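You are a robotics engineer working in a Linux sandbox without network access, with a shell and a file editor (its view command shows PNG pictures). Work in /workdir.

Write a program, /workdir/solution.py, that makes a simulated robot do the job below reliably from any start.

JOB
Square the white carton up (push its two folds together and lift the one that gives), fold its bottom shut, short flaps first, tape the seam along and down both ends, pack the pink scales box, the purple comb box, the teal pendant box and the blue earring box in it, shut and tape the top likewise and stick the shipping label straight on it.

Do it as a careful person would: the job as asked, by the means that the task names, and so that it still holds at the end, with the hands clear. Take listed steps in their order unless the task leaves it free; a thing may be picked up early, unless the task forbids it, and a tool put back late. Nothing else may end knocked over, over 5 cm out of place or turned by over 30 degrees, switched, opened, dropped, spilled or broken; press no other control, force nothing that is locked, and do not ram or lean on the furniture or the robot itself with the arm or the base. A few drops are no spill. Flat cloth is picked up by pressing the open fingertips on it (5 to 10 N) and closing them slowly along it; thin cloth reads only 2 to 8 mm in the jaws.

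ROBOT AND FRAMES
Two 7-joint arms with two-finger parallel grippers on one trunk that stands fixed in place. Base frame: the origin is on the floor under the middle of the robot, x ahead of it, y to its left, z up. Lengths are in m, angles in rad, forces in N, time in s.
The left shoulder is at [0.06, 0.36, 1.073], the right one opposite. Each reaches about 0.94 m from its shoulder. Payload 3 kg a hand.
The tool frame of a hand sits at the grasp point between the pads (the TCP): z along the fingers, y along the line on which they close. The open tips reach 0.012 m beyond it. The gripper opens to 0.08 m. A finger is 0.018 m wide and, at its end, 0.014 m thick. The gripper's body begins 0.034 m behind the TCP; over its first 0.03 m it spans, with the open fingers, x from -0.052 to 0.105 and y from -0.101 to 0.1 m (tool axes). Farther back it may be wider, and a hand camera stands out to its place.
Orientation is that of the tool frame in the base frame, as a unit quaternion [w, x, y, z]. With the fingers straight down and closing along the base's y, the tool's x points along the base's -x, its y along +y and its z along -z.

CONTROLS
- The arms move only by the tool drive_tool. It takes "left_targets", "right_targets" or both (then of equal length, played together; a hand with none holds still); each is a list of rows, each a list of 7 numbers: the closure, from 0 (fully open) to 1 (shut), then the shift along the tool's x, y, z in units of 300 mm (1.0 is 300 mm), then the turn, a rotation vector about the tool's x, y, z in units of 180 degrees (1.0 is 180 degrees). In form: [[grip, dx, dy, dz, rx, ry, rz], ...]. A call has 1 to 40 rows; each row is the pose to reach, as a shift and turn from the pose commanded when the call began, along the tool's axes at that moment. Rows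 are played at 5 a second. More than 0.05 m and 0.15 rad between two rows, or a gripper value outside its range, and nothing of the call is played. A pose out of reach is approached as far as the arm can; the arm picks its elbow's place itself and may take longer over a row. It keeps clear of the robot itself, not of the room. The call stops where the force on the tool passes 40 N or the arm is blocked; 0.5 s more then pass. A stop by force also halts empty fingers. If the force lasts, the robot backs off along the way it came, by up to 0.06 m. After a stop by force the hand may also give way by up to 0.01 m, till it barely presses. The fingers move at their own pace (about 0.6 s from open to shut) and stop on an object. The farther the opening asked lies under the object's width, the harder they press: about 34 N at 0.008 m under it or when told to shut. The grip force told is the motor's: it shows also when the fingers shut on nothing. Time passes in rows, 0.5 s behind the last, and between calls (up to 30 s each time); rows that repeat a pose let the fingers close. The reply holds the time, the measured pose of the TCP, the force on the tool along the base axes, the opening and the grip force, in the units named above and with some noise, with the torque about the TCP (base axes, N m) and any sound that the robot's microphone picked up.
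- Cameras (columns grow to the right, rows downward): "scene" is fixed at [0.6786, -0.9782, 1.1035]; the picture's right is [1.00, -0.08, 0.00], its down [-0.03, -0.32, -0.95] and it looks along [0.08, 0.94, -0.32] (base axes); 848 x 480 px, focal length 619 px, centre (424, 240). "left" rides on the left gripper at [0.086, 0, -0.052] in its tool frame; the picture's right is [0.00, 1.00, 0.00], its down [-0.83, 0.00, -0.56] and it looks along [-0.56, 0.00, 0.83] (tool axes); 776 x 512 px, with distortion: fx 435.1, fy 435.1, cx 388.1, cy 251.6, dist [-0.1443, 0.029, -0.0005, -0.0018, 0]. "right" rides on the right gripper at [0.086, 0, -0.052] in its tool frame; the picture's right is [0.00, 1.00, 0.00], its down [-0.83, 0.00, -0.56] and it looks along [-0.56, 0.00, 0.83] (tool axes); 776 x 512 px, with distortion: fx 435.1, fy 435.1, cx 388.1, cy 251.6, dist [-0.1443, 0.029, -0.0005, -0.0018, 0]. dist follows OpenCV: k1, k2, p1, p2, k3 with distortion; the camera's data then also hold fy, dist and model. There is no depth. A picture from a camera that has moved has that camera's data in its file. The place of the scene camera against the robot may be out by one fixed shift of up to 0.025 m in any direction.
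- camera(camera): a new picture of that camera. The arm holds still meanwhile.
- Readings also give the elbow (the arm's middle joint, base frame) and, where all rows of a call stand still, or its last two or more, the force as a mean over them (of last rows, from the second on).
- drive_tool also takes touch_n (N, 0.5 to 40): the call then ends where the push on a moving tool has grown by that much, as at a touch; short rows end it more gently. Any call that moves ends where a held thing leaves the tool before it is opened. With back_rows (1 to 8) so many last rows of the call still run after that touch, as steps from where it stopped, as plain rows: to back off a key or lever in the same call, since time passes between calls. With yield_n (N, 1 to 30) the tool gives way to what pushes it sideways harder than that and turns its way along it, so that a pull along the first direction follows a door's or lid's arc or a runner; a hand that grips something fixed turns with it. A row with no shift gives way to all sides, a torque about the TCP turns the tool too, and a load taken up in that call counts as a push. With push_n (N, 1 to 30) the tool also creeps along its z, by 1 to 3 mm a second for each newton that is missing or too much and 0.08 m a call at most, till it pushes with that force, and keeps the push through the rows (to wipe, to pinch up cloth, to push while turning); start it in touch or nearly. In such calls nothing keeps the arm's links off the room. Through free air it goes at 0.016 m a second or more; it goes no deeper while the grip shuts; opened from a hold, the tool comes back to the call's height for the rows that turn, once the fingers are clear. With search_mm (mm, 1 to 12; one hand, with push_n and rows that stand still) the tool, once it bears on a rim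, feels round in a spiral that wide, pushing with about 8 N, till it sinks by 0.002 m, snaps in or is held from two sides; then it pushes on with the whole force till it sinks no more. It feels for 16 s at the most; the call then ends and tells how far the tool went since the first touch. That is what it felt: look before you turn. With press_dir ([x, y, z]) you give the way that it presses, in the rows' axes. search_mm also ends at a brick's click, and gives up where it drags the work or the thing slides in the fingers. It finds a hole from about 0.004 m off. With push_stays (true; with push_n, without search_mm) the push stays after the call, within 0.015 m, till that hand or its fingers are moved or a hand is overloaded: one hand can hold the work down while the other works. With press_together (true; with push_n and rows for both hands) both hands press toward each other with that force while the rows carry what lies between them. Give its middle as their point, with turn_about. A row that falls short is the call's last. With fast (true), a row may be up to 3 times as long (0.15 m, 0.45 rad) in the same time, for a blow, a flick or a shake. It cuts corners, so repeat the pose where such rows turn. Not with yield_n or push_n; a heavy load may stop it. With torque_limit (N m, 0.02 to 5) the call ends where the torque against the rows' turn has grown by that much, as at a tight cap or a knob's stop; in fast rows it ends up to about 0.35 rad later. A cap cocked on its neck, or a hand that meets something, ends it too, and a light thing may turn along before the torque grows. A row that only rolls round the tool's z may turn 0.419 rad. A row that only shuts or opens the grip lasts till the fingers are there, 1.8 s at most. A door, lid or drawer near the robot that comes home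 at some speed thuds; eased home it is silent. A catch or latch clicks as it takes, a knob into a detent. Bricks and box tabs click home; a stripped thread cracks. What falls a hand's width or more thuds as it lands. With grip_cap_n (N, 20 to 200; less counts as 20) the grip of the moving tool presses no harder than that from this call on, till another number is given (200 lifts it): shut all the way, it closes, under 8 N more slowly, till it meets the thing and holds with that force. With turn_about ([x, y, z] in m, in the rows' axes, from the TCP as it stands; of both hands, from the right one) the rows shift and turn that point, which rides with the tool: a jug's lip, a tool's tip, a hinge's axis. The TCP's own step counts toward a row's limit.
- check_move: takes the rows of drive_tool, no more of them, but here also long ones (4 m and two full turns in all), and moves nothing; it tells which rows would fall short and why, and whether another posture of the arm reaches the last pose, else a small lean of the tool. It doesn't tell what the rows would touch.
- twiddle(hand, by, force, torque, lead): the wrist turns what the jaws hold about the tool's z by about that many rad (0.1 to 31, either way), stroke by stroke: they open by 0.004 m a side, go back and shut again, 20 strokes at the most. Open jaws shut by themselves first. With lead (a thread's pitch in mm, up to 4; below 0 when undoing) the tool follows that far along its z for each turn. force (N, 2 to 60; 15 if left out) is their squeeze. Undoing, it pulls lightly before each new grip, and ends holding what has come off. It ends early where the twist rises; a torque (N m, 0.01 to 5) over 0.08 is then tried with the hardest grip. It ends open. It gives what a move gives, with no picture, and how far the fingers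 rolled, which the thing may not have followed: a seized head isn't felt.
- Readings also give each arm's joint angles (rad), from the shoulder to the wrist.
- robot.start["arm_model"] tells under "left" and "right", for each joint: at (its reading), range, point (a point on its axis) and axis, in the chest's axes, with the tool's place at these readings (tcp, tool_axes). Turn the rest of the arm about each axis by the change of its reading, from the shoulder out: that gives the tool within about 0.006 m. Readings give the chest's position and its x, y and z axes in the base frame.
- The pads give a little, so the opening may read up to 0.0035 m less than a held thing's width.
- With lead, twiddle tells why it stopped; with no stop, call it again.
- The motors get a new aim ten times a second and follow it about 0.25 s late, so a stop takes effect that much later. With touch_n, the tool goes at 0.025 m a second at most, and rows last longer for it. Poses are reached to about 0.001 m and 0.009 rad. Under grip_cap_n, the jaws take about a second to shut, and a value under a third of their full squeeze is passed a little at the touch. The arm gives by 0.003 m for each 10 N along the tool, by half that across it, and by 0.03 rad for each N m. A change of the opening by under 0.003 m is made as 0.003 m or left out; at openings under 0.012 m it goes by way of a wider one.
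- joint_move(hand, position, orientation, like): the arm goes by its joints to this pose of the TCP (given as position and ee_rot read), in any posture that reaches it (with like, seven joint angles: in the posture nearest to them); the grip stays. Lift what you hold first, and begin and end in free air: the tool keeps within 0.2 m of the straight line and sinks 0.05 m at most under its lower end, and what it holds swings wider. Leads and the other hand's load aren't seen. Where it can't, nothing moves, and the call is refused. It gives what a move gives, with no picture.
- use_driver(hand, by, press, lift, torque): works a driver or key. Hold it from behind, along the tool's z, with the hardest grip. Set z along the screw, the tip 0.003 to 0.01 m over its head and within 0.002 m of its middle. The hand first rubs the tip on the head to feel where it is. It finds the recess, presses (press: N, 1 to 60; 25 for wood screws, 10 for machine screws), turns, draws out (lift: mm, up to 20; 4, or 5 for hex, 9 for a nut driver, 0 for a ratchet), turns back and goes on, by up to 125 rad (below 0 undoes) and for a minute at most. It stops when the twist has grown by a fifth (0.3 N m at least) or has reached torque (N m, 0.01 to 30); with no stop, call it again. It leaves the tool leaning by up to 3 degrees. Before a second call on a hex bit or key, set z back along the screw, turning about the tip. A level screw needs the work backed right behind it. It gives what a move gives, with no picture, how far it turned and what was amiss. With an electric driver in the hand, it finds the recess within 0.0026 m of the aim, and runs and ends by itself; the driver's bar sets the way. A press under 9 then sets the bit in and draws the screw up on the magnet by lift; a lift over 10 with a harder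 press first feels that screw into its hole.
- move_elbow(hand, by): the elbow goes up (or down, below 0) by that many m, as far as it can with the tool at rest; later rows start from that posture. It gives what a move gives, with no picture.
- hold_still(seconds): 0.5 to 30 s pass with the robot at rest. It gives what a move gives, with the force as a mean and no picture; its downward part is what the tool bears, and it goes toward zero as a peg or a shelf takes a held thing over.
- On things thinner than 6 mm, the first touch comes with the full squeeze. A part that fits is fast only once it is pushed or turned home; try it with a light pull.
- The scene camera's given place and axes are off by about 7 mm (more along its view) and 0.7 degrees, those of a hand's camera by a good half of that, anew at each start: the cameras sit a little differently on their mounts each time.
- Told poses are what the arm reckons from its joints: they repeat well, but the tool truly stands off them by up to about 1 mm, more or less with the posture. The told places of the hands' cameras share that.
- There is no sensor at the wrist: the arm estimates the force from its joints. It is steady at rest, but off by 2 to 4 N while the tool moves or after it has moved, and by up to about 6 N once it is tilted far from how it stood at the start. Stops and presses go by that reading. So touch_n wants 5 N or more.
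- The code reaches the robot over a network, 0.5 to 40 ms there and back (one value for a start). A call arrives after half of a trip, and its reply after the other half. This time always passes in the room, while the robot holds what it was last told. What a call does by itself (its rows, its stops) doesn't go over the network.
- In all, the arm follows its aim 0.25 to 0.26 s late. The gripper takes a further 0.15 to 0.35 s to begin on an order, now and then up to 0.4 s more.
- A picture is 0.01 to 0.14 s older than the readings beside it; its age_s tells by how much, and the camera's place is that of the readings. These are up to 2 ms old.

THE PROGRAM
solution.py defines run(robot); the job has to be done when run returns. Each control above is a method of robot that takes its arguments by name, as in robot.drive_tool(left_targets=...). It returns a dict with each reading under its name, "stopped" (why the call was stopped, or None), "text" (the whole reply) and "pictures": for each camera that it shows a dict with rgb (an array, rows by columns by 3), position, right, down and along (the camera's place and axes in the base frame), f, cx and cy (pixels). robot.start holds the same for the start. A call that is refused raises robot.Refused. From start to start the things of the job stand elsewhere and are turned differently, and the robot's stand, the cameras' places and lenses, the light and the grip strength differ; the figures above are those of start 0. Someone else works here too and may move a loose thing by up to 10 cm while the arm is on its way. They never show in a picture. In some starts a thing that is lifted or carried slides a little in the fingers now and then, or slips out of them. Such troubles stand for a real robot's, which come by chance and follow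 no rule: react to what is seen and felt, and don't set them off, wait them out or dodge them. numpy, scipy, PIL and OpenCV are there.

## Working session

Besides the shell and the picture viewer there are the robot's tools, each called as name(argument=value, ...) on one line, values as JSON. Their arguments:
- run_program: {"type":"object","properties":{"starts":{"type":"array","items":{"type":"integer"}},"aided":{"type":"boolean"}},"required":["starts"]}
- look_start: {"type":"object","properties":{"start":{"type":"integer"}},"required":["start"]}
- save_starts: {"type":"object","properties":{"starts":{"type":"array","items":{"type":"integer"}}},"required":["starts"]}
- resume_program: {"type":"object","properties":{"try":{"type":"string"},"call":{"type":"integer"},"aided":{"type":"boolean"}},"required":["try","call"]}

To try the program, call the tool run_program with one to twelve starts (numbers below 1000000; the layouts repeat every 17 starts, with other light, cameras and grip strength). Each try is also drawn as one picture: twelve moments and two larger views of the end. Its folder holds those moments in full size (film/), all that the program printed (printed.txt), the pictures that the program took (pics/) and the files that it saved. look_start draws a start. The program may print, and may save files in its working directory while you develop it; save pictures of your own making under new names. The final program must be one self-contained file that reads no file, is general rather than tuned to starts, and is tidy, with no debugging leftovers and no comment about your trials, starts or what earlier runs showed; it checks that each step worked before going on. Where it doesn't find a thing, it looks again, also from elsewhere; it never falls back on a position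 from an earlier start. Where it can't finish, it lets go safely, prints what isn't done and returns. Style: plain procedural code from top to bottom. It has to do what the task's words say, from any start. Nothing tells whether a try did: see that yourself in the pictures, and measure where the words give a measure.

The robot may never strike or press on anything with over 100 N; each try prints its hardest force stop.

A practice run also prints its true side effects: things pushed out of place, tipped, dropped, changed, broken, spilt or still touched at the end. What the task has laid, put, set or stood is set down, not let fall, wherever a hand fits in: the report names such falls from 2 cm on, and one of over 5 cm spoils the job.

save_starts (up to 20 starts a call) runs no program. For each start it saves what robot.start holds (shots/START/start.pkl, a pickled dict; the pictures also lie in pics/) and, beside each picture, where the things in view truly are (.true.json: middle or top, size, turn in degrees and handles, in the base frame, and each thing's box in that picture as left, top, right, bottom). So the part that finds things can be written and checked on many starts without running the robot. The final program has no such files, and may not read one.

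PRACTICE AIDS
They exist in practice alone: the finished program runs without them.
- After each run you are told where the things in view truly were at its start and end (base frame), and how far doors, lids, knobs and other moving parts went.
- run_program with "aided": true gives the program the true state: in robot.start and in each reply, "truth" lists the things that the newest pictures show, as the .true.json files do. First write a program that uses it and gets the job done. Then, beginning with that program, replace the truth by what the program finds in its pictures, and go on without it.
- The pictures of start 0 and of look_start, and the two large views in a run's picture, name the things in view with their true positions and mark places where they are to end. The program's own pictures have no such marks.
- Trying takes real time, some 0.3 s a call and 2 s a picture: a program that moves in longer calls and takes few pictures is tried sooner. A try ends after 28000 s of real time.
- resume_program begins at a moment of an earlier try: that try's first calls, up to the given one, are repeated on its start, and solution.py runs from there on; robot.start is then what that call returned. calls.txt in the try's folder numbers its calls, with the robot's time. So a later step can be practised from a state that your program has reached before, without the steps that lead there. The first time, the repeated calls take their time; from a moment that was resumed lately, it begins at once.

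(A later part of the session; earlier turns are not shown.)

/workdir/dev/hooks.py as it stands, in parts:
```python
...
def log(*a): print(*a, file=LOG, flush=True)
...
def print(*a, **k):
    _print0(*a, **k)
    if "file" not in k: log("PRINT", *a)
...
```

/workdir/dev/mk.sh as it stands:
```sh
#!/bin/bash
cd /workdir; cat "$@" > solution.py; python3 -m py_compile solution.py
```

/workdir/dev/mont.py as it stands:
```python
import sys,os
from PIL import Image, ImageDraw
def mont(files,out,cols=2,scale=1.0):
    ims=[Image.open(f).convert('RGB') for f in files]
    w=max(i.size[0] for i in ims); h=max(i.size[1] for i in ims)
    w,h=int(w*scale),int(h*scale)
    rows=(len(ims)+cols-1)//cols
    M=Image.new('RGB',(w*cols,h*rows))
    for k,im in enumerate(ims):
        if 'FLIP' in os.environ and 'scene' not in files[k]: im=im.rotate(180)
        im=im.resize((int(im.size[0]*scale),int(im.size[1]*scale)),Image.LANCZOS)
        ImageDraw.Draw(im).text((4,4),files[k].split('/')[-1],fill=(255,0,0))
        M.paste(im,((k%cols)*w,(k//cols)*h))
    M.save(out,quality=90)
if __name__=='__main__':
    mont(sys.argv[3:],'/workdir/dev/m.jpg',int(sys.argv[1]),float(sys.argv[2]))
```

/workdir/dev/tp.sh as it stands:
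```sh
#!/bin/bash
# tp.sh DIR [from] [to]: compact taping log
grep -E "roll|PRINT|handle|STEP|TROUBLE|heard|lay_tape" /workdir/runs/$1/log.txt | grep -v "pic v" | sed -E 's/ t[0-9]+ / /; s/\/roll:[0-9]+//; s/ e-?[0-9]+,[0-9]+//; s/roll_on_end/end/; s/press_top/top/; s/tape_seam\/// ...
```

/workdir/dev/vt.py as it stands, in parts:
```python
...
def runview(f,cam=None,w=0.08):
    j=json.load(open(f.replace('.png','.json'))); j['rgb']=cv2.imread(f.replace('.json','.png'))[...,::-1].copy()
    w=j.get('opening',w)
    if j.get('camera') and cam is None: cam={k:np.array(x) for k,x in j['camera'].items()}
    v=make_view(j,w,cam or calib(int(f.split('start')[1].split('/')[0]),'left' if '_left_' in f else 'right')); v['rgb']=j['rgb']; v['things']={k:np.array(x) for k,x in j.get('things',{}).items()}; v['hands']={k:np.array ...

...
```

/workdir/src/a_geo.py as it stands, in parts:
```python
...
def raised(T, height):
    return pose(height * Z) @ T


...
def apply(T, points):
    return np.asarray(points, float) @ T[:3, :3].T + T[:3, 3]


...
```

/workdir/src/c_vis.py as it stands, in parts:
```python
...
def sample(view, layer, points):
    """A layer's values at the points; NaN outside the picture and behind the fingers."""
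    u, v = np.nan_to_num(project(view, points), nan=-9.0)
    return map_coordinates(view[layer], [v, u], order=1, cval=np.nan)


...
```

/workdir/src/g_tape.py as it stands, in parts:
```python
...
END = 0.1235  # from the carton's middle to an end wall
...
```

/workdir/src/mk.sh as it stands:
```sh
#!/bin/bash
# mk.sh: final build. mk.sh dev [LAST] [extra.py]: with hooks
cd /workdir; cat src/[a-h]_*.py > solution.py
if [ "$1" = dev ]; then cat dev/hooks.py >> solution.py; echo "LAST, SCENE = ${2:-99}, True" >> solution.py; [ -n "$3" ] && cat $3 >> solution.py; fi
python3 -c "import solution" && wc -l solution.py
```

```bash
cd /workdir; grep -H "left the tool" runs/0[5-7]*/log.txt | sed -E 's/runs\///; s/\/log.txt//; s/ F\[.*stopped in/ /; s/\(.*//' | cut -c1-120; grep -h "PRINT" runs/075*/log.txt | sort | uniq -c
```

```text
050_start9:99 t216 tape_seam/lay_tape:902 r[694, -398, 1044]  row 7 
050_start9:TROUBLE the arm stopped: stopped in row 7 
050_start9:stopped in row 7 
051_start9:207 t466 stow_box/travel:182 l[650, 59, 964]  row 15 
051_start9:217 t482 stow_box/travel:182 l[665, 31, 966]  row 9 
053_start9:230 t510 stow_box/travel:181 l[622, 76, 979]  row 14 
053_start9:262 t569 stow_box/travel:181 l[718, 359, 966]  row 6 
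054_start5:414 t941 tape_seam:1015 r[646, -450, 984]  row 22 
055_start2:395 t838 tape_seam/lay_tape:959 r[734, -334, 1051]  row 15 
058_start16:132 t279 cycles:1212 r[716, -431, 809]  row 26 
058_start9:105 t224 cycles:1207 r[718, -426, 859]  row 7 
058_start9:145 t301 cycles:1207 r[717, -428, 835]  row 5 
059_start11:148 t313 tape_seam/bring_gun:984 r[717, -430, 835]  row 19 
059_start8:95 t208 tape_seam/bring_gun:984 r[717, -430, 839]  row 27 
072_start8:98 t210 tape_seam/bring_gun:992 r[718, -429, 845]  row 27 
075_start11:286 t599 stow_box/travel:192 l[813, 190, 874]  row 4 
075_start11:335 t693 stow_box/travel:192 l[717, 166, 882]  row 4 
075_start8:130 t262 return_gun/withdraw_gun:1011 r[722, -427, 946]  row 11 
076_start8:28 t269 roll:1341 r[818, -146, 1117]  row 5 
      1 PRINT TROUBLE pack the boxes the blue box could not be grasped
      1 PRINT TROUBLE square the carton up the arm stopped: stopped in row 35 (left hand): the force on the tool passed its limit at 41 N (the readings are from after the stop); the commanded pose is now the measured one
      2 PRINT TROUBLE tape the bottom the carton does not have the shape it should
      1 PRINT TROUBLE tape the bottom the seam could not be taped
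      1 PRINT TROUBLE tape the top the robot refused a move: it found no way there; nothing moved
      3 PRINT Taping once more, because the gun catches on the carton.
      3 PRINT Taping once more, because the gun's roller does not meet the flaps.
      7 PRINT Taping once more, because the tape does not take on the carton's end.
      1 PRINT The tape gun is not back yet, because a held thing slipped out of the fingers.
```

```bash
cd /workdir && src/mk.sh dev && cat > dev/sum.sh <<'E'
#!/bin/bash
# sum.sh RUN: one block per start: prints, stops, end
cd /workdir; for d in $(ls -d runs/$1_* | sort -V); do echo "== $d $(grep -E '^[0-9]+ t' $d/log.txt | tail -1 | cut -d' ' -f1,2) $(grep -E '^DONE' $d/log.txt)"; grep -E "PRINT|left the tool|passed its lim|REFUSED|blocked|thud|crack" $d/log.txt | sed -E 's/ [lr]\[.* e-?[0-9]+,[0-9]+//; s/; the commanded.*//' | cut -c1-${W:-170} | uniq -c; grep -a -A30 Traceback $d/printed.txt | tail -4; done
E
chmod +x dev/sum.sh
```

```text
1349 solution.py
```

run_program(starts=[1,3,4,7,8,10,12,13], aided=true)

```text
start 1: the program ran to its end; ended at 1004 s after 463 calls; force stops 0; side effects: none; picture: runs/082_start1/film.png
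truly, at the start (base frame, m): white carton middle [0.72, -0.195, 0.742], turned -86.0 degrees; pink scales box middle [0.758, 0.228, 0.756], turned -58.0 degrees; white carton inside top [0.676, -0.198, 0.828], turned -86.0 degrees; purple comb box middle [0.76, 0.058, 0.752], turned -134.0 degrees; teal pendant box middle [0.657, 0.129, 0.754], turned 80.0 degrees; blue earring box middle [0.901, 0.206, 0.755], turned -23.0 degrees; shipping label middle [0.899, 0.033, 0.815], turned -85.0 degrees; white carton front bottom flap middle [0.627, -0.201, 0.742], turned to 0.0 degrees (shut 90.0, open 0.0); white carton left bottom flap middle [0.628, -0.166, 0.749], turned to 0.0 degrees (shut 90.0, open 0.0); white carton back bottom flap middle [0.638, -0.371, 0.752], turned to 0.0 degrees (shut 90.0, open 0.0); white carton left wall middle [0.718, -0.16, 0.749], turned to 2.0 degrees (shut 90.0, open 0.0); white carton back wall middle [0.732, -0.364, 0.752], turned to 178.0 degrees (shut 90.0, open 0.0); white carton right bottom flap middle [0.645, -0.406, 0.745], turned to -0.0 degrees (shut 90.0, open 0.0); white carton right wall middle [0.734, -0.4, 0.745], turned to 2.0 degrees (shut 90.0, open 0.0); white carton left top flap middle [0.808, -0.154, 0.749], turned to 0.0 degrees (shut 90.0, open 0.0); white carton front top flap middle [0.814, -0.189, 0.742], turned to 0.0 degrees (shut 90.0, open 0.0)
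truly, at the end (base frame, m): white carton middle [0.644, -0.05, 0.792], turned 2.0 degrees; shipping label middle [0.649, -0.094, 0.846], turned -88.0 degrees; white carton back top flap middle [0.643, -0.18, 0.844], turned to 89.1 degrees (shut 90.0, open 0.0); white carton back wall middle [0.644, -0.224, 0.792], turned to 88.2 degrees (shut 90.0, open 0.0); white carton front top flap middle [0.645, -0.093, 0.843], turned to 89.4 degrees (shut 90.0, open 0.0); white carton left top flap middle [0.566, -0.141, 0.839], turned to 90.6 degrees (shut 90.0, open 0.0); teal tape gun middle [0.836, -0.619, 0.769], turned -20.0 degrees; white carton right top flap middle [0.723, -0.132, 0.836], turned to 93.6 degrees (shut 90.0, open 0.0); white carton left wall middle [0.522, -0.141, 0.792], turned to 91.8 degrees (shut 90.0, open 0.0)
truly, parts that move: white carton front bottom flap turns from 90 (shut) to 0 (open) degrees: 0 at the start, -0.7 to 90.3 on the way, 90 at the end; white carton left bottom flap turns from 90 (shut) to 0 (open) degrees: 0 at the start, 0 to 158.4 on the way, 89.9 at the end; white carton back bottom flap turns from 90 (shut) to 0 (open) degrees: 0 at the start, -0.6 to 90.3 on the way, 90 at the end; white carton left wall turns from 90 (shut) to 0 (open) degrees: 2 at the start, 2 to 134.8 on the way, 91.8 at the end; white carton back wall turns from 90 (shut) to 0 (open) degrees: 178 at the start, 45.2 to 178 on the way, 88.2 at the end; white carton right bottom flap turns from 90 (shut) to 0 (open) degrees: -0 at the start, -0.1 to 156.3 on the way, 89.9 at the end; white carton right wall turns from 90 (shut) to 0 (open) degrees: 2 at the start, 2 to 134.8 on the way, 91.8 at the end; white carton left top flap turns from 90 (shut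) to 0 (open) degrees: 0 at the start, 0 to 156.1 on the way, 90.6 at the end

start 3: the program ran to its end; ended at 847 s after 419 calls; force stops 0; side effects: parcel gun on the floor; parcel back bottom is still touched; parcel front bottom is still touched; picture: runs/082_start3/film.png
truly, at the start (base frame, m): white carton middle [0.704, -0.068, 0.742], turned -77.0 degrees; pink scales box middle [0.656, 0.133, 0.756], turned 73.0 degrees; white carton inside top [0.66, -0.078, 0.828], turned -77.0 degrees; purple comb box middle [0.778, 0.173, 0.752], turned -70.0 degrees; teal pendant box middle [0.65, 0.256, 0.754], turned -80.0 degrees; blue earring box middle [0.846, 0.347, 0.755], turned -12.0 degrees; shipping label middle [0.893, 0.134, 0.815], turned -108.0 degrees; white carton front bottom flap middle [0.612, -0.089, 0.742], turned to 0.0 degrees (shut 90.0, open 0.0); white carton left bottom flap middle [0.608, -0.054, 0.749], turned to 0.0 degrees (shut 90.0, open 0.0); white carton back bottom flap middle [0.65, -0.254, 0.752], turned to 0.0 degrees (shut 90.0, open 0.0); white carton left wall middle [0.696, -0.034, 0.749], turned to 2.0 degrees (shut 90.0, open 0.0); white carton back wall middle [0.742, -0.233, 0.752], turned to 178.0 degrees (shut 90.0, open 0.0); white carton right bottom flap middle [0.662, -0.288, 0.745], turned to -0.0 degrees (shut 90.0, open 0.0); white carton right wall middle [0.75, -0.268, 0.745], turned to 2.0 degrees (shut 90.0, open 0.0); white carton left top flap middle [0.783, -0.013, 0.749], turned to 0.0 degrees (shut 90.0, open 0.0); white carton front top flap middle [0.795, -0.047, 0.742], turned to 0.0 degrees (shut 90.0, open 0.0)
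truly, at the end (base frame, m): white carton middle [0.645, -0.051, 0.877], turned 180.0 degrees; white carton inside top [0.644, -0.138, 0.921], turned 180.0 degrees; teal pendant box middle [0.65, 0.256, 0.754], turned -80.0 degrees; white carton right bottom flap middle [0.568, -0.137, 0.922], turned to 91.4 degrees (shut 90.0, open 0.0); white carton front bottom flap middle [0.644, -0.094, 0.927], turned to 90.2 degrees (shut 90.0, open 0.0); white carton back bottom flap middle [0.649, -0.182, 0.927], turned to 90.0 degrees (shut 90.0, open 0.0); white carton right wall middle [0.525, -0.138, 0.876], turned to 91.4 degrees (shut 90.0, open 0.0); white carton back wall middle [0.649, -0.225, 0.877], turned to 88.6 degrees (shut 90.0, open 0.0); white carton right top flap middle [0.525, -0.138, 0.786], turned to 0.0 degrees (shut 90.0, open 0.0); white carton back top flap middle [0.649, -0.224, 0.783], turned to 1.1 degrees (shut 90.0, open 0.0)
truly, parts that move: white carton front bottom flap turns from 90 (shut) to 0 (open) degrees: 0 at the start, 0 to 90.3 on the way, 90.2 at the end; white carton left bottom flap turns from 90 (shut) to 0 (open) degrees: 0 at the start, 0 to 155 on the way, 90.1 at the end; white carton back bottom flap turns from 90 (shut) to 0 (open) degrees: 0 at the start, -0.3 to 90.3 on the way, 90 at the end; white carton left wall turns from 90 (shut) to 0 (open) degrees: 2 at the start, 2 to 134.6 on the way, 91.4 at the end; white carton back wall turns from 90 (shut) to 0 (open) degrees: 178 at the start, 45.4 to 178 on the way, 88.6 at the end; white carton right bottom flap turns from 90 (shut) to 0 (open) degrees: -0 at the start, -0 to 156.8 on the way, 91.4 at the end; white carton right wall turns from 90 (shut) to 0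 (open) degrees: 2 at the start, 2 to 134.6 on the way, 91.4 at the end; white carton left top flap turns from 90 (shut) to 0 (open) degrees: 0 at the start, 0 to 0.1 on the way, 0.1 at the end
The tape gun is not back yet, because a held thing slipped out of the fingers.
The tape gun is not back yet, because the gun is not to be seen.
The tape gun is not back yet, because the gun is not to be seen.
The tape gun is not back yet, because the gun is not to be seen.
The tape gun is not back yet, because the gun is not to be seen.
The tape gun is not back yet, because the gun is not to be seen.
Not done: lay the tape gun back.
TROUBLE tape the bottom the gun is not to be seen

start 4: the program ran to its end; ended at 980 s after 461 calls; force stops 0; side effects: none; picture: runs/082_start4/film.png
truly, at the start (base frame, m): white carton middle [0.699, -0.071, 0.742], turned -70.0 degrees; pink scales box middle [0.737, 0.233, 0.756], turned 157.0 degrees; white carton inside top [0.657, -0.087, 0.828], turned -70.0 degrees; purple comb box middle [0.665, 0.41, 0.752], turned 21.0 degrees; teal pendant box middle [0.621, 0.277, 0.754], turned 9.0 degrees; blue earring box middle [0.86, 0.366, 0.755], turned -175.0 degrees; shipping label middle [0.881, 0.157, 0.815], turned -95.0 degrees; white carton front bottom flap middle [0.611, -0.103, 0.742], turned to 0.0 degrees (shut 90.0, open 0.0); white carton back bottom flap middle [0.669, -0.263, 0.752], turned to 0.0 degrees (shut 90.0, open 0.0); white carton left bottom flap middle [0.603, -0.069, 0.749], turned to 0.0 degrees (shut 90.0, open 0.0); white carton right bottom flap middle [0.684, -0.295, 0.745], turned to -0.0 degrees (shut 90.0, open 0.0); white carton left wall middle [0.688, -0.038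, 0.749], turned to 2.0 degrees (shut 90.0, open 0.0); white carton back wall middle [0.757, -0.231, 0.752], turned to 178.0 degrees (shut 90.0, open 0.0); white carton right wall middle [0.769, -0.265, 0.745], turned to 2.0 degrees (shut 90.0, open 0.0); white carton left top flap middle [0.772, -0.008, 0.749], turned to 0.0 degrees (shut 90.0, open 0.0); white carton front top flap middle [0.788, -0.04, 0.742], turned to 0.0 degrees (shut 90.0, open 0.0)
truly, at the end (base frame, m): white carton middle [0.639, -0.051, 0.792], turned 1.0 degrees; shipping label middle [0.644, -0.093, 0.845], turned -89.0 degrees; white carton back top flap middle [0.636, -0.182, 0.843], turned to 89.6 degrees (shut 90.0, open 0.0); white carton back wall middle [0.637, -0.225, 0.792], turned to 88.3 degrees (shut 90.0, open 0.0); white carton front top flap middle [0.64, -0.095, 0.843], turned to 89.7 degrees (shut 90.0, open 0.0); white carton left top flap middle [0.559, -0.141, 0.838], turned to 91.5 degrees (shut 90.0, open 0.0); teal tape gun middle [0.844, -0.496, 0.769], turned -5.0 degrees; white carton right top flap middle [0.717, -0.136, 0.836], turned to 93.7 degrees (shut 90.0, open 0.0); white carton left wall middle [0.516, -0.14, 0.792], turned to 91.7 degrees (shut 90.0, open 0.0)
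truly, parts that move: white carton front bottom flap turns from 90 (shut) to 0 (open) degrees: 0 at the start, -1.1 to 90.1 on the way, 90 at the end; white carton back bottom flap turns from 90 (shut) to 0 (open) degrees: 0 at the start, -1 to 90.1 on the way, 90 at the end; white carton left bottom flap turns from 90 (shut) to 0 (open) degrees: 0 at the start, -0.1 to 161.7 on the way, 89.8 at the end; white carton right bottom flap turns from 90 (shut) to 0 (open) degrees: -0 at the start, -0 to 152 on the way, 89.8 at the end; white carton left wall turns from 90 (shut) to 0 (open) degrees: 2 at the start, 2 to 134.6 on the way, 91.7 at the end; white carton back wall turns from 90 (shut) to 0 (open) degrees: 178 at the start, 45.4 to 178 on the way, 88.3 at the end; white carton right wall turns from 90 (shut) to 0 (open) degrees: 2 at the start, 2 to 134.6 on the way, 91.7 at the end; white carton left top flap turns from 90 (shut) to 0 (open) degrees: 0 at the start, 0 to 157.6 on the way, 91.5 at the end

start 7: the program ran to its end; ended at 1011 s after 464 calls; force stops 0; side effects: none; picture: runs/082_start7/film.png
truly, at the start (base frame, m): white carton middle [0.71, -0.138, 0.742], turned -79.0 degrees; pink scales box middle [0.647, 0.144, 0.756], turned -103.0 degrees; white carton inside top [0.666, -0.146, 0.828], turned -79.0 degrees; purple comb box middle [0.769, 0.084, 0.752], turned -65.0 degrees; teal pendant box middle [0.753, 0.347, 0.754], turned 76.0 degrees; blue earring box middle [0.705, 0.254, 0.755], turned 120.0 degrees; shipping label middle [0.875, 0.089, 0.815], turned -85.0 degrees; white carton left bottom flap middle [0.615, -0.12, 0.749], turned to 0.0 degrees (shut 90.0, open 0.0); white carton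 front bottom flap middle [0.618, -0.155, 0.742], turned to 0.0 degrees (shut 90.0, open 0.0); white carton left wall middle [0.703, -0.103, 0.749], turned to 2.0 degrees (shut 90.0, open 0.0); white carton back bottom flap middle [0.649, -0.322, 0.752], turned to 0.0 degrees (shut 90.0, open 0.0); white carton right bottom flap middle [0.66, -0.356, 0.745], turned to -0.0 degrees (shut 90.0, open 0.0); white carton back wall middle [0.742, -0.305, 0.752], turned to 178.0 degrees (shut 90.0, open 0.0); white carton left top flap middle [0.792, -0.086, 0.749], turned to 0.0 degrees (shut 90.0, open 0.0); label feeder middle [0.901, 0.092, 0.777], turned -85.0 degrees; white carton right wall middle [0.748, -0.339, 0.745], turned to 2.0 degrees (shut 90.0, open 0.0)
truly, at the end (base frame, m): white carton middle [0.639, -0.051, 0.792], turned 2.0 degrees; shipping label middle [0.644, -0.095, 0.845], turned -88.0 degrees; white carton back top flap middle [0.638, -0.181, 0.843], turned to 90.3 degrees (shut 90.0, open 0.0); white carton back wall middle [0.639, -0.225, 0.792], turned to 88.4 degrees (shut 90.0, open 0.0); white carton front top flap middle [0.641, -0.094, 0.843], turned to 90.3 degrees (shut 90.0, open 0.0); white carton left top flap middle [0.561, -0.141, 0.837], turned to 92.4 degrees (shut 90.0, open 0.0); teal tape gun middle [0.852, -0.537, 0.769], turned -4.0 degrees; white carton right top flap middle [0.718, -0.134, 0.837], turned to 92.3 degrees (shut 90.0, open 0.0); white carton left wall middle [0.518, -0.141, 0.792], turned to 91.6 degrees (shut 90.0, open 0.0)
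truly, parts that move: white carton left bottom flap turns from 90 (shut) to 0 (open) degrees: 0 at the start, 0 to 158.5 on the way, 89.9 at the end; white carton front bottom flap turns from 90 (shut) to 0 (open) degrees: 0 at the start, 0 to 90.3 on the way, 90 at the end; white carton left wall turns from 90 (shut) to 0 (open) degrees: 2 at the start, 2 to 134.7 on the way, 91.6 at the end; white carton back bottom flap turns from 90 (shut) to 0 (open) degrees: 0 at the start, 0 to 90.3 on the way, 90 at the end; white carton right bottom flap turns from 90 (shut) to 0 (open) degrees: -0 at the start, -0 to 155.5 on the way, 89.9 at the end; white carton back wall turns from 90 (shut) to 0 (open) degrees: 178 at the start, 45.3 to 178 on the way, 88.4 at the end; white carton left top flap turns from 90 (shut) to 0 (open) degrees: 0 at the start, 0 to 159 on the way, 92.4 at the end; white carton right wall turns from 90 (shut) to 0 (open) degrees: 2 at the start, 2 to 134.7 on the way, 91.6 at the end

start 8: the program ran to its end; ended at 1331 s after 641 calls; force stops 0; side effects: parcel back bottom is still touched; parcel front bottom is still touched; picture: runs/082_start8/film.png
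truly, at the start (base frame, m): white carton middle [0.718, -0.184, 0.742], turned -95.0 degrees; pink scales box middle [0.653, 0.148, 0.756], turned -100.0 degrees; white carton inside top [0.673, -0.18, 0.828], turned -95.0 degrees; purple comb box middle [0.625, 0.032, 0.752], turned 15.0 degrees; teal pendant box middle [0.729, 0.29, 0.754], turned 44.0 degrees; blue earring box middle [0.768, 0.16, 0.755], turned -94.0 degrees; shipping label middle [0.75, 0.044, 0.815], turned -97.0 degrees; label feeder middle [0.775, 0.041, 0.777], turned -97.0 degrees; white carton left bottom flap middle [0.631, -0.141, 0.749], turned to 0.0 degrees (shut 90.0, open 0.0); white carton front bottom flap middle [0.624, -0.175, 0.742], turned to 0.0 degrees (shut 90.0, open 0.0); white carton back bottom flap middle [0.609, -0.345, 0.752], turned to 0.0 degrees (shut 90.0, open 0.0); white carton right bottom flap middle [0.61, -0.38, 0.745], turned to -0.0 degrees (shut 90.0, open 0.0); white carton left wall middle [0.721, -0.149, 0.749], turned to 2.0 degrees (shut 90.0, open 0.0); white carton back wall middle [0.703, -0.353, 0.752], turned to 178.0 degrees (shut 90.0, open 0.0); white carton right wall middle [0.7, -0.388, 0.745], turned to 2.0 degrees (shut 90.0, open 0.0)
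truly, at the end (base frame, m): white carton middle [0.641, -0.058, 0.876], turned -179.0 degrees; white carton inside top [0.642, -0.144, 0.921], turned -179.0 degrees; teal pendant box middle [0.729, 0.29, 0.754], turned 44.0 degrees; shipping label middle [0.75, 0.044, 0.815], turned -97.0 degrees; white carton right bottom flap middle [0.566, -0.144, 0.923], turned to 89.7 degrees (shut 90.0, open 0.0); white carton front bottom flap middle [0.642, -0.101, 0.929], turned to 88.0 degrees (shut 90.0, open 0.0); white carton back bottom flap middle [0.649, -0.188, 0.929], turned to 87.6 degrees (shut 90.0, open 0.0); white carton right wall middle [0.523, -0.146, 0.876], turned to 91.9 degrees (shut 90.0, open 0.0); white carton back wall middle [0.649, -0.231, 0.876], turned to 88.1 degrees (shut 90.0, open 0.0); white carton left bottom flap middle [0.724, -0.145, 0.922], turned to 91.5 degrees (shut 90.0, open 0.0); white carton right top flap middle [0.523, -0.146, 0.787], turned to 0.2 degrees (shut 90.0, open 0.0); teal tape gun middle [0.951, -0.379, 0.789], turned 114.0 degrees; white carton back top flap middle [0.649, -0.23, 0.783], turned to 1.3 degrees (shut 90.0, open 0.0); white carton left wall middle [0.767, -0.143, 0.876], turned to 91.9 degrees (shut 90.0, open 0.0); white carton left top flap middle [0.766, -0.143, 0.787], turned to 1.2 degrees (shut 90.0, open 0.0); carton leaflet middle [1.085, -0.211, 0.873], turned -82.0 degrees
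truly, parts that move: white carton left bottom flap turns from 90 (shut) to 0 (open) degrees: 0 at the start, 0 to 158.1 on the way, 91.5 at the end; white carton front bottom flap turns from 90 (shut) to 0 (open) degrees: 0 at the start, 0 to 88.1 on the way, 88 at the end; white carton back bottom flap turns from 90 (shut) to 0 (open) degrees: 0 at the start, 0 to 90 on the way, 87.6 at the end; white carton right bottom flap turns from 90 (shut) to 0 (open) degrees: -0 at the start, -0 to 150.4 on the way, 89.7 at the end; white carton left wall turns from 90 (shut) to 0 (open) degrees: 2 at the start, 2 to 134.7 on the way, 91.9 at the end; white carton back wall turns from 90 (shut) to 0 (open) degrees: 178 at the start, 45.3 to 178 on the way, 88.1 at the end; white carton right wall turns from 90 (shut) to 0 (open) degrees: 2 at the start, 2 to 134.7 on the way, 91.9 at the end; white carton right top flap turns from 90 (shut) to 0 (open) degrees: -0 at the start, -0 to 0.2 on the way, 0.2 at the end
The tape gun is not back yet, because a held thing slipped out of the fingers.
Taping once more, because a held thing slipped out of the fingers.
Taping once more, because the tape does not take on the carton's end.
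The tape gun is not back yet, because a held thing slipped out of the fingers.
The tape gun is not back yet, because the arm stopped: a pose is out of reach.
The tape gun is not back yet, because the arm stopped: a pose is out of reach.
The tape gun is not back yet, because the arm stopped: a pose is out of reach.
The tape gun is not back yet, because the arm stopped: a pose is out of reach.
The tape gun is not back yet, because the arm stopped: a pose is out of reach.
Not done: lay the tape gun back.
TROUBLE tape the bottom the arm stopped: a pose is out of reach

start 10: the program ran to its end; ended at 1078 s after 507 calls; force stops 0; side effects: none; picture: runs/082_start10/film.png
truly, at the start (base frame, m): white carton middle [0.725, -0.201, 0.742], turned -94.0 degrees; pink scales box middle [0.605, 0.047, 0.756], turned -87.0 degrees; white carton inside top [0.681, -0.198, 0.828], turned -94.0 degrees; purple comb box middle [0.713, 0.068, 0.752], turned 89.0 degrees; teal pendant box middle [0.66, 0.181, 0.754], turned -173.0 degrees; blue earring box middle [0.76, 0.23, 0.755], turned 73.0 degrees; shipping label middle [0.83, 0.07, 0.815], turned -90.0 degrees; label feeder middle [0.856, 0.07, 0.777], turned -90.0 degrees; white carton back bottom flap middle [0.62, -0.364, 0.752], turned to 0.0 degrees (shut 90.0, open 0.0); white carton front bottom flap middle [0.631, -0.195, 0.742], turned to 0.0 degrees (shut 90.0, open 0.0); white carton right bottom flap middle [0.622, -0.4, 0.745], turned to -0.0 degrees (shut 90.0, open 0.0); white carton left bottom flap middle [0.638, -0.16, 0.749], turned to 0.0 degrees (shut 90.0, open 0.0); white carton back wall middle [0.714, -0.37, 0.752], turned to 178.0 degrees (shut 90.0, open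 0.0); white carton right wall middle [0.712, -0.406, 0.745], turned to 2.0 degrees (shut 90.0, open 0.0); white carton left wall middle [0.727, -0.166, 0.749], turned to 2.0 degrees (shut 90.0, open 0.0)
truly, at the end (base frame, m): white carton middle [0.64, -0.05, 0.792], turned 2.0 degrees; shipping label middle [0.641, -0.094, 0.845], turned -89.0 degrees; teal tape gun middle [0.732, -0.577, 0.769], turned 3.0 degrees; white carton back top flap middle [0.637, -0.181, 0.843], turned to 89.9 degrees (shut 90.0, open 0.0); white carton back wall middle [0.639, -0.224, 0.792], turned to 87.9 degrees (shut 90.0, open 0.0); white carton front top flap middle [0.641, -0.093, 0.843], turned to 90.0 degrees (shut 90.0, open 0.0); white carton left top flap middle [0.561, -0.141, 0.837], turned to 92.9 degrees (shut 90.0, open 0.0); label feeder middle [0.856, 0.07, 0.777], turned -90.0 degrees; white carton right top flap middle [0.718, -0.133, 0.836], turned to 93.6 degrees (shut 90.0, open 0.0)
truly, parts that move: white carton back bottom flap turns from 90 (shut) to 0 (open) degrees: 0 at the start, 0 to 90.1 on the way, 90 at the end; white carton front bottom flap turns from 90 (shut) to 0 (open) degrees: 0 at the start, 0 to 90.3 on the way, 90 at the end; white carton right bottom flap turns from 90 (shut) to 0 (open) degrees: -0 at the start, -0 to 155.4 on the way, 89.9 at the end; white carton left bottom flap turns from 90 (shut) to 0 (open) degrees: 0 at the start, 0 to 161.4 on the way, 89.9 at the end; white carton back wall turns from 90 (shut) to 0 (open) degrees: 178 at the start, 45.2 to 178 on the way, 87.9 at the end; white carton right wall turns from 90 (shut) to 0 (open) degrees: 2 at the start, 2 to 134.8 on the way, 92.1 at the end; white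 carton left wall turns from 90 (shut) to 0 (open) degrees: 2 at the start, 2 to 134.8 on the way, 92.1 at the end; white carton right top flap turns from 90 (shut) to 0 (open) degrees: -0 at the start, -0 to 161.1 on the way, 93.6 at the end
The tape gun is not back yet, because a held thing slipped out of the fingers.

start 12: the program ran to its end; ended at 1087 s after 504 calls; force stops 0; side effects: none; picture: runs/082_start12/film.png
truly, at the start (base frame, m): white carton middle [0.69, -0.183, 0.742], turned -94.0 degrees; pink scales box middle [0.607, 0.03, 0.756], turned -99.0 degrees; white carton inside top [0.646, -0.179, 0.828], turned -94.0 degrees; purple comb box middle [0.71, 0.062, 0.752], turned -99.0 degrees; teal pendant box middle [0.794, 0.214, 0.754], turned -6.0 degrees; blue earring box middle [0.64, 0.205, 0.755], turned -99.0 degrees; shipping label middle [0.852, 0.05, 0.815], turned -98.0 degrees; white carton back bottom flap middle [0.584, -0.345, 0.752], turned to 0.0 degrees (shut 90.0, open 0.0); white carton front bottom flap middle [0.597, -0.176, 0.742], turned to 0.0 degrees (shut 90.0, open 0.0); white carton left bottom flap middle [0.603, -0.141, 0.749], turned to 0.0 degrees (shut 90.0, open 0.0); white carton right bottom flap middle [0.585, -0.38, 0.745], turned to -0.0 degrees (shut 90.0, open 0.0); white carton back wall middle [0.677, -0.352, 0.752], turned to 178.0 degrees (shut 90.0, open 0.0); white carton left wall middle [0.693, -0.148, 0.749], turned to 2.0 degrees (shut 90.0, open 0.0); white carton right wall middle [0.675, -0.387, 0.745], turned to 2.0 degrees (shut 90.0, open 0.0)
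truly, at the end (base frame, m): white carton middle [0.643, -0.056, 0.796], turned 0.0 degrees; shipping label middle [0.646, -0.101, 0.847], turned -90.0 degrees; white carton back top flap middle [0.637, -0.187, 0.844], turned to 90.2 degrees (shut 90.0, open 0.0); white carton back wall middle [0.637, -0.229, 0.792], turned to 88.2 degrees (shut 90.0, open 0.0); white carton front top flap middle [0.643, -0.1, 0.845], turned to 90.3 degrees (shut 90.0, open 0.0); teal tape gun middle [0.797, -0.561, 0.769], turned -4.0 degrees; white carton left top flap middle [0.561, -0.145, 0.839], turned to 92.7 degrees (shut 90.0, open 0.0); white carton right top flap middle [0.719, -0.142, 0.839], turned to 92.4 degrees (shut 90.0, open 0.0); white carton left wall middle [0.518, -0.143, 0.794], turned to 91.8 degrees (shut 90.0, open 0.0)
truly, parts that move: white carton back bottom flap turns from 90 (shut) to 0 (open) degrees: 0 at the start, -1.5 to 89.6 on the way, 88.9 at the end; white carton front bottom flap turns from 90 (shut) to 0 (open) degrees: 0 at the start, -1.4 to 89.1 on the way, 88.9 at the end; white carton left bottom flap turns from 90 (shut) to 0 (open) degrees: 0 at the start, 0 to 160.4 on the way, 89.7 at the end; white carton right bottom flap turns from 90 (shut) to 0 (open) degrees: -0 at the start, -0 to 151.2 on the way, 89.7 at the end; white carton back wall turns from 90 (shut) to 0 (open) degrees: 178 at the start, 45 to 178 on the way, 88.2 at the end; white carton left wall turns from 90 (shut) to 0 (open) degrees: 2 at the start, 2 to 135 on the way, 91.8 at the end; white carton right wall turns from 90 (shut) to 0 (open) degrees: 2 at the start, 2 to 135 on the way, 91.8 at the end; white carton right top flap turns from 90 (shut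) to 0 (open) degrees: -0 at the start, -0.2 to 159 on the way, 92.4 at the end

start 13: the program ran to its end; ended at 1486 s after 688 calls; force stops 0; side effects: none; picture: runs/082_start13/film.png
truly, at the start (base frame, m): white carton middle [0.725, -0.165, 0.742], turned -90.0 degrees; pink scales box middle [0.59, 0.014, 0.756], turned 118.0 degrees; white carton inside top [0.68, -0.165, 0.828], turned -90.0 degrees; purple comb box middle [0.746, 0.038, 0.752], turned 99.0 degrees; teal pendant box middle [0.628, 0.268, 0.754], turned -136.0 degrees; blue earring box middle [0.609, 0.157, 0.755], turned -46.0 degrees; shipping label middle [0.83, 0.07, 0.815], turned -90.0 degrees; white carton back bottom flap middle [0.631, -0.335, 0.752], turned to 0.0 degrees (shut 90.0, open 0.0); white carton back wall middle [0.725, -0.335, 0.752], turned to 178.0 degrees (shut 90.0, open 0.0); white carton right bottom flap middle [0.635, -0.37, 0.745], turned to -0.0 degrees (shut 90.0, open 0.0); white carton front bottom flap middle [0.631, -0.165, 0.742], turned to 0.0 degrees (shut 90.0, open 0.0); white carton right wall middle [0.725, -0.371, 0.745], turned to 2.0 degrees (shut 90.0, open 0.0); white carton left bottom flap middle [0.635, -0.13, 0.749], turned to 0.0 degrees (shut 90.0, open 0.0); label feeder middle [0.856, 0.07, 0.777], turned -90.0 degrees; white carton left wall middle [0.725, -0.13, 0.749], turned to 2.0 degrees (shut 90.0, open 0.0); white carton back top flap middle [0.819, -0.335, 0.752], turned to 0.0 degrees (shut 90.0, open 0.0)
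truly, at the end (base frame, m): white carton middle [0.647, -0.059, 0.795], turned 1.0 degrees; shipping label middle [0.65, -0.103, 0.847], turned -89.0 degrees; teal tape gun middle [0.743, -0.578, 0.769], turned 3.0 degrees; white carton back top flap middle [0.644, -0.19, 0.844], turned to 90.0 degrees (shut 90.0, open 0.0); white carton back wall middle [0.645, -0.233, 0.792], turned to 87.9 degrees (shut 90.0, open 0.0); white carton front top flap middle [0.648, -0.103, 0.845], turned to 90.3 degrees (shut 90.0, open 0.0); white carton left top flap middle [0.568, -0.15, 0.838], turned to 93.0 degrees (shut 90.0, open 0.0); label feeder middle [0.856, 0.07, 0.777], turned -90.0 degrees; white carton right top flap middle [0.725, -0.143, 0.838], turned to 93.2 degrees (shut 90.0, open 0.0); white carton left wall middle [0.525, -0.149, 0.794], turned to 92.1 degrees (shut 90.0, open 0.0)
truly, parts that move: white carton back bottom flap turns from 90 (shut) to 0 (open) degrees: 0 at the start, -0.9 to 89.7 on the way, 89.2 at the end; white carton back wall turns from 90 (shut) to 0 (open) degrees: 178 at the start, 45.1 to 178 on the way, 87.9 at the end; white carton right bottom flap turns from 90 (shut) to 0 (open) degrees: -0 at the start, -0 to 151.1 on the way, 89.7 at the end; white carton front bottom flap turns from 90 (shut) to 0 (open) degrees: 0 at the start, -1.1 to 89.2 on the way, 89.2 at the end; white carton right wall turns from 90 (shut) to 0 (open) degrees: 2 at the start, 2 to 134.9 on the way, 92.1 at the end; white carton left bottom flap turns from 90 (shut) to 0 (open) degrees: 0 at the start, 0 to 157.7 on the way, 89.7 at the end; white carton left wall turns from 90 (shut) to 0 (open) degrees: 2 at the start, 2 to 134.9 on the way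, 92.1 at the end; white carton back top flap turns from 90 (shut) to 0 (open) degrees: 0 at the start, 0 to 90.3 on the way, 90 at the end
```

```bash
cd /workdir; dev/sum.sh 082 | cut -c1-150; grep -v "pic v" runs/082_start3/log.txt | grep -B14 -A3 -m1 "left the tool" | cut -c1-200 | sed -E 's/C\[[^;]*;? ?//'
```

```text
== runs/082_start1 462 t1004 DONE real 1022
== runs/082_start3 415 t845 
      1 310 t658 return_gun/withdraw_gun:1025 heard: thud, thud stopped in row 6 (right hand): the held thing left the tool
      1 PRINT The tape gun is not back yet, because a held thing slipped out of the fingers.
      5 PRINT The tape gun is not back yet, because the gun is not to be seen.
      1 PRINT Not done: lay the tape gun back.
      1 PRINT TROUBLE tape the bottom the gun is not to be seen
== runs/082_start4 460 t980 DONE real 1017
== runs/082_start7 463 t1011 DONE real 1023
      1 229 t493 stow_box/travel:198 stopped in row 5 (left hand): the held thing left the tool
== runs/082_start8 638 t1331 
      1 157 t335 return_gun/put_gun_back:983 stopped in row 13 (right hand): the held thing left the tool
      1 PRINT The tape gun is not back yet, because a held thing slipped out of the fingers.
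      1 210 t445 tape_seam/bring_gun:1016 stopped in row 27 (right hand): the held thing left the tool
      1 PRINT Taping once more, because a held thing slipped out of the fingers.
      1 REFUSED locate_carton/tuck_elbow:189 the robot refused a move: it found no way there; nothing moved
      1 PRINT Taping once more, because the tape does not take on the carton's end.
      1 579 t1215 return_gun/withdraw_gun:1025 heard: thud stopped in row 7 (right hand): the held thing left the tool
      1 PRINT The tape gun is not back yet, because a held thing slipped out of the fingers.
      5 PRINT The tape gun is not back yet, because the arm stopped: a pose is out of reach.
      1 PRINT Not done: lay the tape gun back.
      1 PRINT TROUBLE tape the bottom the arm stopped: a pose is out of reach
== runs/082_start10 506 t1078 DONE real 1093
      1 145 t311 return_gun/withdraw_gun:1026 stopped in row 10 (right hand): the held thing left the tool
      1 PRINT The tape gun is not back yet, because a held thing slipped out of the fingers.
      1 323 t677 stow_box/travel:198 heard: thud stopped in row 14 (left hand): the held thing left the tool
      1 REFUSED locate_carton/tuck_elbow:189 the robot refused a move: it found no way there; nothing moved
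== runs/082_start12 503 t1086 DONE real 1092
      1 REFUSED locate_carton/tuck_elbow:189 the robot refused a move: it found no way there; nothing moved
== runs/082_start13 687 t1486 DONE real 1601
     = gun[.422 -.144 1.032] y2.0 t88
303 t647 roll_on_end/roll:1037 r[363, -172, 1043] F[-3, -1, -2] T0.90 w28.1 e-33,139
     = gun[.422 -.145 1.02] y2.0 t87
304 t649 roll_on_end/roll:1037 r[364, -172, 1032] F[-2, -2, -1] T0.83 w28.1 e-33,140 heard: rip
     = gun[.422 -.145 1.009] y2.0 t87
305 t650 roll_on_end/roll:1037 r[363, -172, 1021] F[-3, -1, -2] T0.85 w28.6 e-34,140
     = gun[.422 -.144 .998] y2.0 t87
306 t652 roll_on_end/roll:1037 r[363, -172, 1009] F[-4, -1, -2] T0.97 w28.6 e-34,140
     = gun[.422 -.145 .987] y2.0 t87
307 t654 lay_tape/roll:1037 r[393, -171, 1035] F[-5, -2, -4] T0.67 w28.6 e-34,140
     = gun[.447 -.144 1.002] y1.0 t88
308 t655 lay_tape/roll:1037 r[407, -171, 1045] F[-9, -3, 1] T0.70 w28.6 e-34,140 heard: snap
     = gun[.458 -.143 1.007] y2.0 t88
309 t656 return_gun/grip:169 r[407, -171, 1045] F[-9, -3, 1] T0.70 w28.6 e-34,140
310 t658 return_gun/withdraw_gun:1025 r[412, -322, 1051] F[0, 1, 2] T-0.03 w0.0 e-38,140 heard: thud, thud stopped in row 6 (right hand): the held thing left the tool; the commanded pose is now the me
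PRINT The tape gun is not back yet, because a held thing slipped out of the fingers.
311 t659 return_gun/grip:169 r[412, -322, 1051] F[0, 1, 2] T-0.03 w0.0 e-38,140
312 t660 return_gun/grip:169 r[412, -322, 1051] F[0, 1, 2] T-0.04 w50.4 e-38,140
```

```bash
cd /workdir && for s in 3 8 13; do echo == $s; grep -E "handle|STEP [3478]|seam_taped|PRINT|left the tool" runs/082_start$s/log.txt | grep -v "see_handle$" | sed -E 's/ F\[.*//' | cut -c1-110 | grep -v "travel\|PRINT The tape gun"; done
```

```text
== 3
#### STEP 3 tape the bottom at call 94 t212 real 202
   handle [ -2.   0. -15.] 0.135 plate 17 [-48.  16.   6.]
   handle [1. 0. 7.] 0.156 plate 21 [-44.  18.  32.]
   pic v025_left_seam_taped
   handle [ -2.   0. -16.] 0.13 plate 16 [-48.  17.   6.]
   handle [-2.  0. -9.] 0.205 plate 20 [-50.  18.  18.]
   pic v033_left_seam_taped
   pic v034_right_seam_taped
   handle [ -2.   0. -15.] 0.133 plate 14 [-46.  17.   6.]
   handle [1. 0. 7.] 0.147 plate 20 [-47.  18.  32.]
310 t658 return_gun/withdraw_gun:1025 r[412, -322, 1051]
PRINT Not done: lay the tape gun back.
   pic v063_left_seam_taped
   pic v064_right_seam_taped
PRINT TROUBLE tape the bottom the gun is not to be seen
== 8
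#### STEP 3 tape the bottom at call 78 t175 real 183
   handle [-1.  0. -8.] 0.13 plate 15 [-47.  17.   5.]
   handle [-1.  0. -3.] 0.251 plate 23 [-50.  18.  17.]
157 t335 return_gun/put_gun_back:983 r[725, -524, 799]
   pic v025_left_seam_taped
   pic v026_right_seam_taped
   handle [-1.  0. -7.] 0.138 plate 16 [-47.  17.   6.]
210 t445 tape_seam/bring_gun:1016 r[717, -430, 839]
PRINT Taping once more, because a held thing slipped out of the fingers.
   pic v037_left_seam_taped
   pic v038_right_seam_taped
   handle [-1.  0. -8.] 0.137 plate 22 [-48.  17.   5.]
   handle [-1.  0. -5.] 0.24 plate 20 [-50.  18.  15.]
   pic v046_left_seam_taped
   pic v047_right_seam_taped
   handle [-1.  0. -7.] 0.14 plate 16 [-47.  17.   6.]
   handle [-0.  0. -2.] 0.23 plate 20 [-50.  17.  17.]
   pic v055_left_seam_taped
   pic v056_right_seam_taped
   handle [-1.  0. -7.] 0.14 plate 16 [-47.  17.   7.]
   handle [-1.  0. -2.] 0.253 plate 22 [-50.  18.  17.]
   pic v064_left_seam_taped
   pic v065_right_seam_taped
   handle [-1.  0. -7.] 0.145 plate 16 [-46.  17.   5.]
   handle [ 1.  0. 15.] 0.057 plate 151 [-87.  10.  36.]
PRINT Taping once more, because the tape does not take on the carton's end.
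579 t1215 return_gun/withdraw_gun:1025 r[826, -330, 1110]
PRINT Not done: lay the tape gun back.
   pic v079_left_seam_taped
   pic v080_right_seam_taped
PRINT TROUBLE tape the bottom the arm stopped: a pose is out of reach
== 13
#### STEP 3 tape the bottom at call 92 t204 real 202
   handle [-1.  0. -8.] 0.134 plate 17 [-47.  17.   7.]
   handle [-1.  0. -8.] 0.136 plate 17 [-47.  18.   7.]
   pic v027_left_seam_taped
   pic v028_right_seam_taped
#### STEP 4 turn the carton over at call 199 t434 real 440
#### STEP 7 tape the top at call 370 t784 real 723
   handle [-1.  0. -9.] 0.141 plate 18 [-47.  17.   6.]
   handle [-1.  0. -9.] 0.138 plate 17 [-48.  18.   7.]
   pic v071_left_seam_taped
   pic v072_right_seam_taped
   handle [ -1.   0. -10.] 0.128 plate 15 [-47.  18.   6.]
   handle [-1.  0. -9.] 0.134 plate 16 [-48.  17.   6.]
   pic v080_left_seam_taped
   pic v081_right_seam_taped
   handle [-1.  0. -9.] 0.126 plate 16 [-47.  18.   6.]
   handle [-1.  0. -9.] 0.128 plate 15 [-48.  17.   6.]
   pic v089_left_seam_taped
   pic v090_right_seam_taped
#### STEP 8 stick the label on at call 645 t1389 real 1504
```

```bash
cd /workdir && dev/tp.sh 082_start3 110 185 | sed -E 's/lay_tape/L/' | cut -c1-80
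```

```text
159 L r[840,-150,1064] F[1,0,-4] T0.04 w22.1
160 end r[832,-149,1064] F[1,-1,-3] T-0.09 w22.1
161 end r[830,-149,1064] F[0,-2,-4] T-0.24 w22.1
162 end r[830,-149,1064] F[3,-1,-4] T-0.48 w22.1
163 end r[831,-150,1064] F[3,1,-4] T-0.66 w22.1
164 end r[831,-150,1064] F[3,0,-4] T-0.78 w22.4
165 end r[831,-150,1076] F[4,-1,-6] T-0.84 w22.6
166 end r[831,-150,1087] F[4,-1,-5] T-0.75 w22.6
167 end r[831,-150,1088] F[4,0,-4] T-0.79 w23.1 rip
168 end r[831,-149,1100] F[2,-1,-3] T-0.68 w23.4
169 end r[831,-150,1100] F[4,1,-4] T-0.63 w23.9
170 end r[831,-150,1100] F[4,0,-4] T-0.63 w24.4
171 end r[831,-150,1100] F[4,-1,-4] T-0.77 w25.0
172 end r[831,-150,1112] F[6,0,-6] T-0.63 w25.2 rip
173 end r[831,-150,1113] F[5,0,-4] T-0.82 w25.7
174 L r[736,-150,1151] F[1,0,-2] T0.02 w22.1
175 top r[736,-150,1149] F[-1,0,-3] T-0.01 w22.1
176 top r[736,-150,1148] F[-2,0,-3] T0.01 w22.1
177 top r[736,-150,1145] F[1,0,-1] T0.06 w22.1
178 top r[736,-150,1143] F[0,0,0] T0.04 w22.1
179 top r[736,-150,1141] F[0,0,0] T-0.02 w22.1
180 top r[736,-150,1140] F[1,-1,4] T-0.03 w22.1 rip
181 L r[692,-150,1140] F[3,-2,3] T-0.32 w22.1 rip,rip
182 L:1081 l[571,17,993] F[2,0,0] T0.08 w63.7
183 L/grip:169 l[572,16,994] F[3,-2,0] T0.24 w79.6
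184 L:1083 l[639,-82,954] F[2,1,0] T0.19 w79.6
185 L:1084 l[639,-82,944] F[-1,2,12] T0.41 w79.6
```

```bash
cd /workdir && python3 dev/mont.py 4 0.45 runs/082_start3/v03[34]*seam*.png runs/082_start8/v02[56]*seam*.png runs/082_start8/v04[67]*seam*.png runs/082_start13/v07[12]*seam*.png runs/082_start13/v08[01]*seam*.png runs/082_start13/v089*seam*.png runs/082_start13/v090*seam*.png
```

```text
(no output)
```

View /workdir/dev/m.jpg

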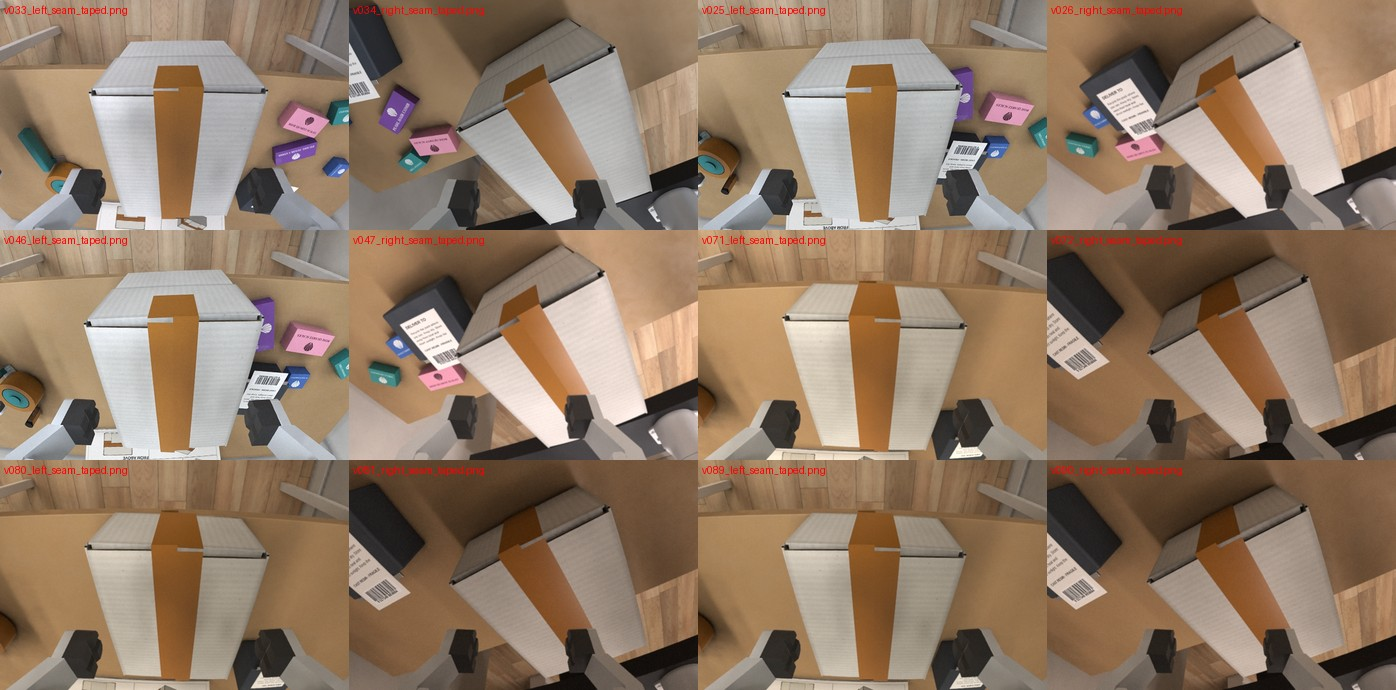

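```bash
cd /workdir && cat > dev/q.py <<'E'
from vt import *
for f in sorted(glob.glob('runs/082_*/v*_seam_taped.png')):
    v=runview(f); end=-1 if '_left_' in f else 1; S=raised(v['things']['carton'],0.0535)
    seam=[[x*end,y,0] for x in np.linspace(0.11,-0.11,12) for y in (-0.008,0.008)]
    lap = [[end * END, y, z] for z in np.linspace(-0.04, -0.01, 4) for y in (-0.008, 0.008)]
    s=np.nanmean(sample(v,'brown',apply(S,seam)).reshape(-1,2),1); l=np.nanmean(sample(v,'brown',apply(S,lap)))
    print(f[14:30],''.join('%d'%min(9,x*10) if np.isfinite(x) else '-' for x in s),'%.2f'%l,end='\n' if end>0 else '   ')
E
cd dev && python3 q.py 2>/dev/null
```

```text
1/v021_left_seam 999999999999 1.00   1/v022_right_sea 999999------ 1.00
1/v062_left_seam 999999999999 1.00   1/v063_right_sea 999888------ 1.00
10/v025_left_sea 999999999999 1.00   10/v026_right_se 999999------ 1.00
10/v075_left_sea 999999999999 1.00   10/v076_right_se 999999------ 1.00
12/v023_left_sea 999999999999 1.00   12/v024_right_se 9988779----- 1.00
12/v070_left_sea 999999999999 1.00   12/v071_right_se 9999999----- 1.00
13/v027_left_sea 999999999999 1.00   13/v028_right_se 988766------ 0.97
13/v071_left_sea 999999999999 1.00   13/v072_right_se 998766------ 1.00
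13/v080_left_sea 999999999999 1.00   13/v081_right_se 997766------ 0.97
13/v089_left_sea 999999999999 1.00   13/v090_right_se 998767------ 0.90
3/v025_left_seam 000000000000 0.00   3/v033_left_seam 999989999999 1.00   3/v034_right_sea 9875433----- 1.00
3/v063_left_seam 999999999999 1.00   3/v064_right_sea 997777779--- 1.00
4/v023_left_seam 999999999999 1.00   4/v024_right_sea 999988------ 1.00
4/v060_left_seam 999999999999 1.00   4/v061_right_sea 998877------ 1.00
7/v021_left_seam 999999999999 1.00   7/v022_right_sea 9998879----- 1.00
7/v064_left_seam 999999999999 1.00   7/v065_right_sea 9987779----- 1.00
8/v025_left_seam 999999999999 1.00   8/v026_right_sea 997666------ 1.00
8/v037_left_seam 999999999999 1.00   8/v038_right_sea 987666------ 1.00
8/v046_left_seam 999999999999 1.00   8/v047_right_sea 987666------ 1.00
8/v055_left_seam 999999999999 1.00   8/v056_right_sea 987666------ 1.00
8/v064_left_seam 999999999999 1.00   8/v065_right_sea 997666------ 1.00
8/v079_left_seam 999999999999 1.00   8/v080_right_sea 986656------ 1.00
```

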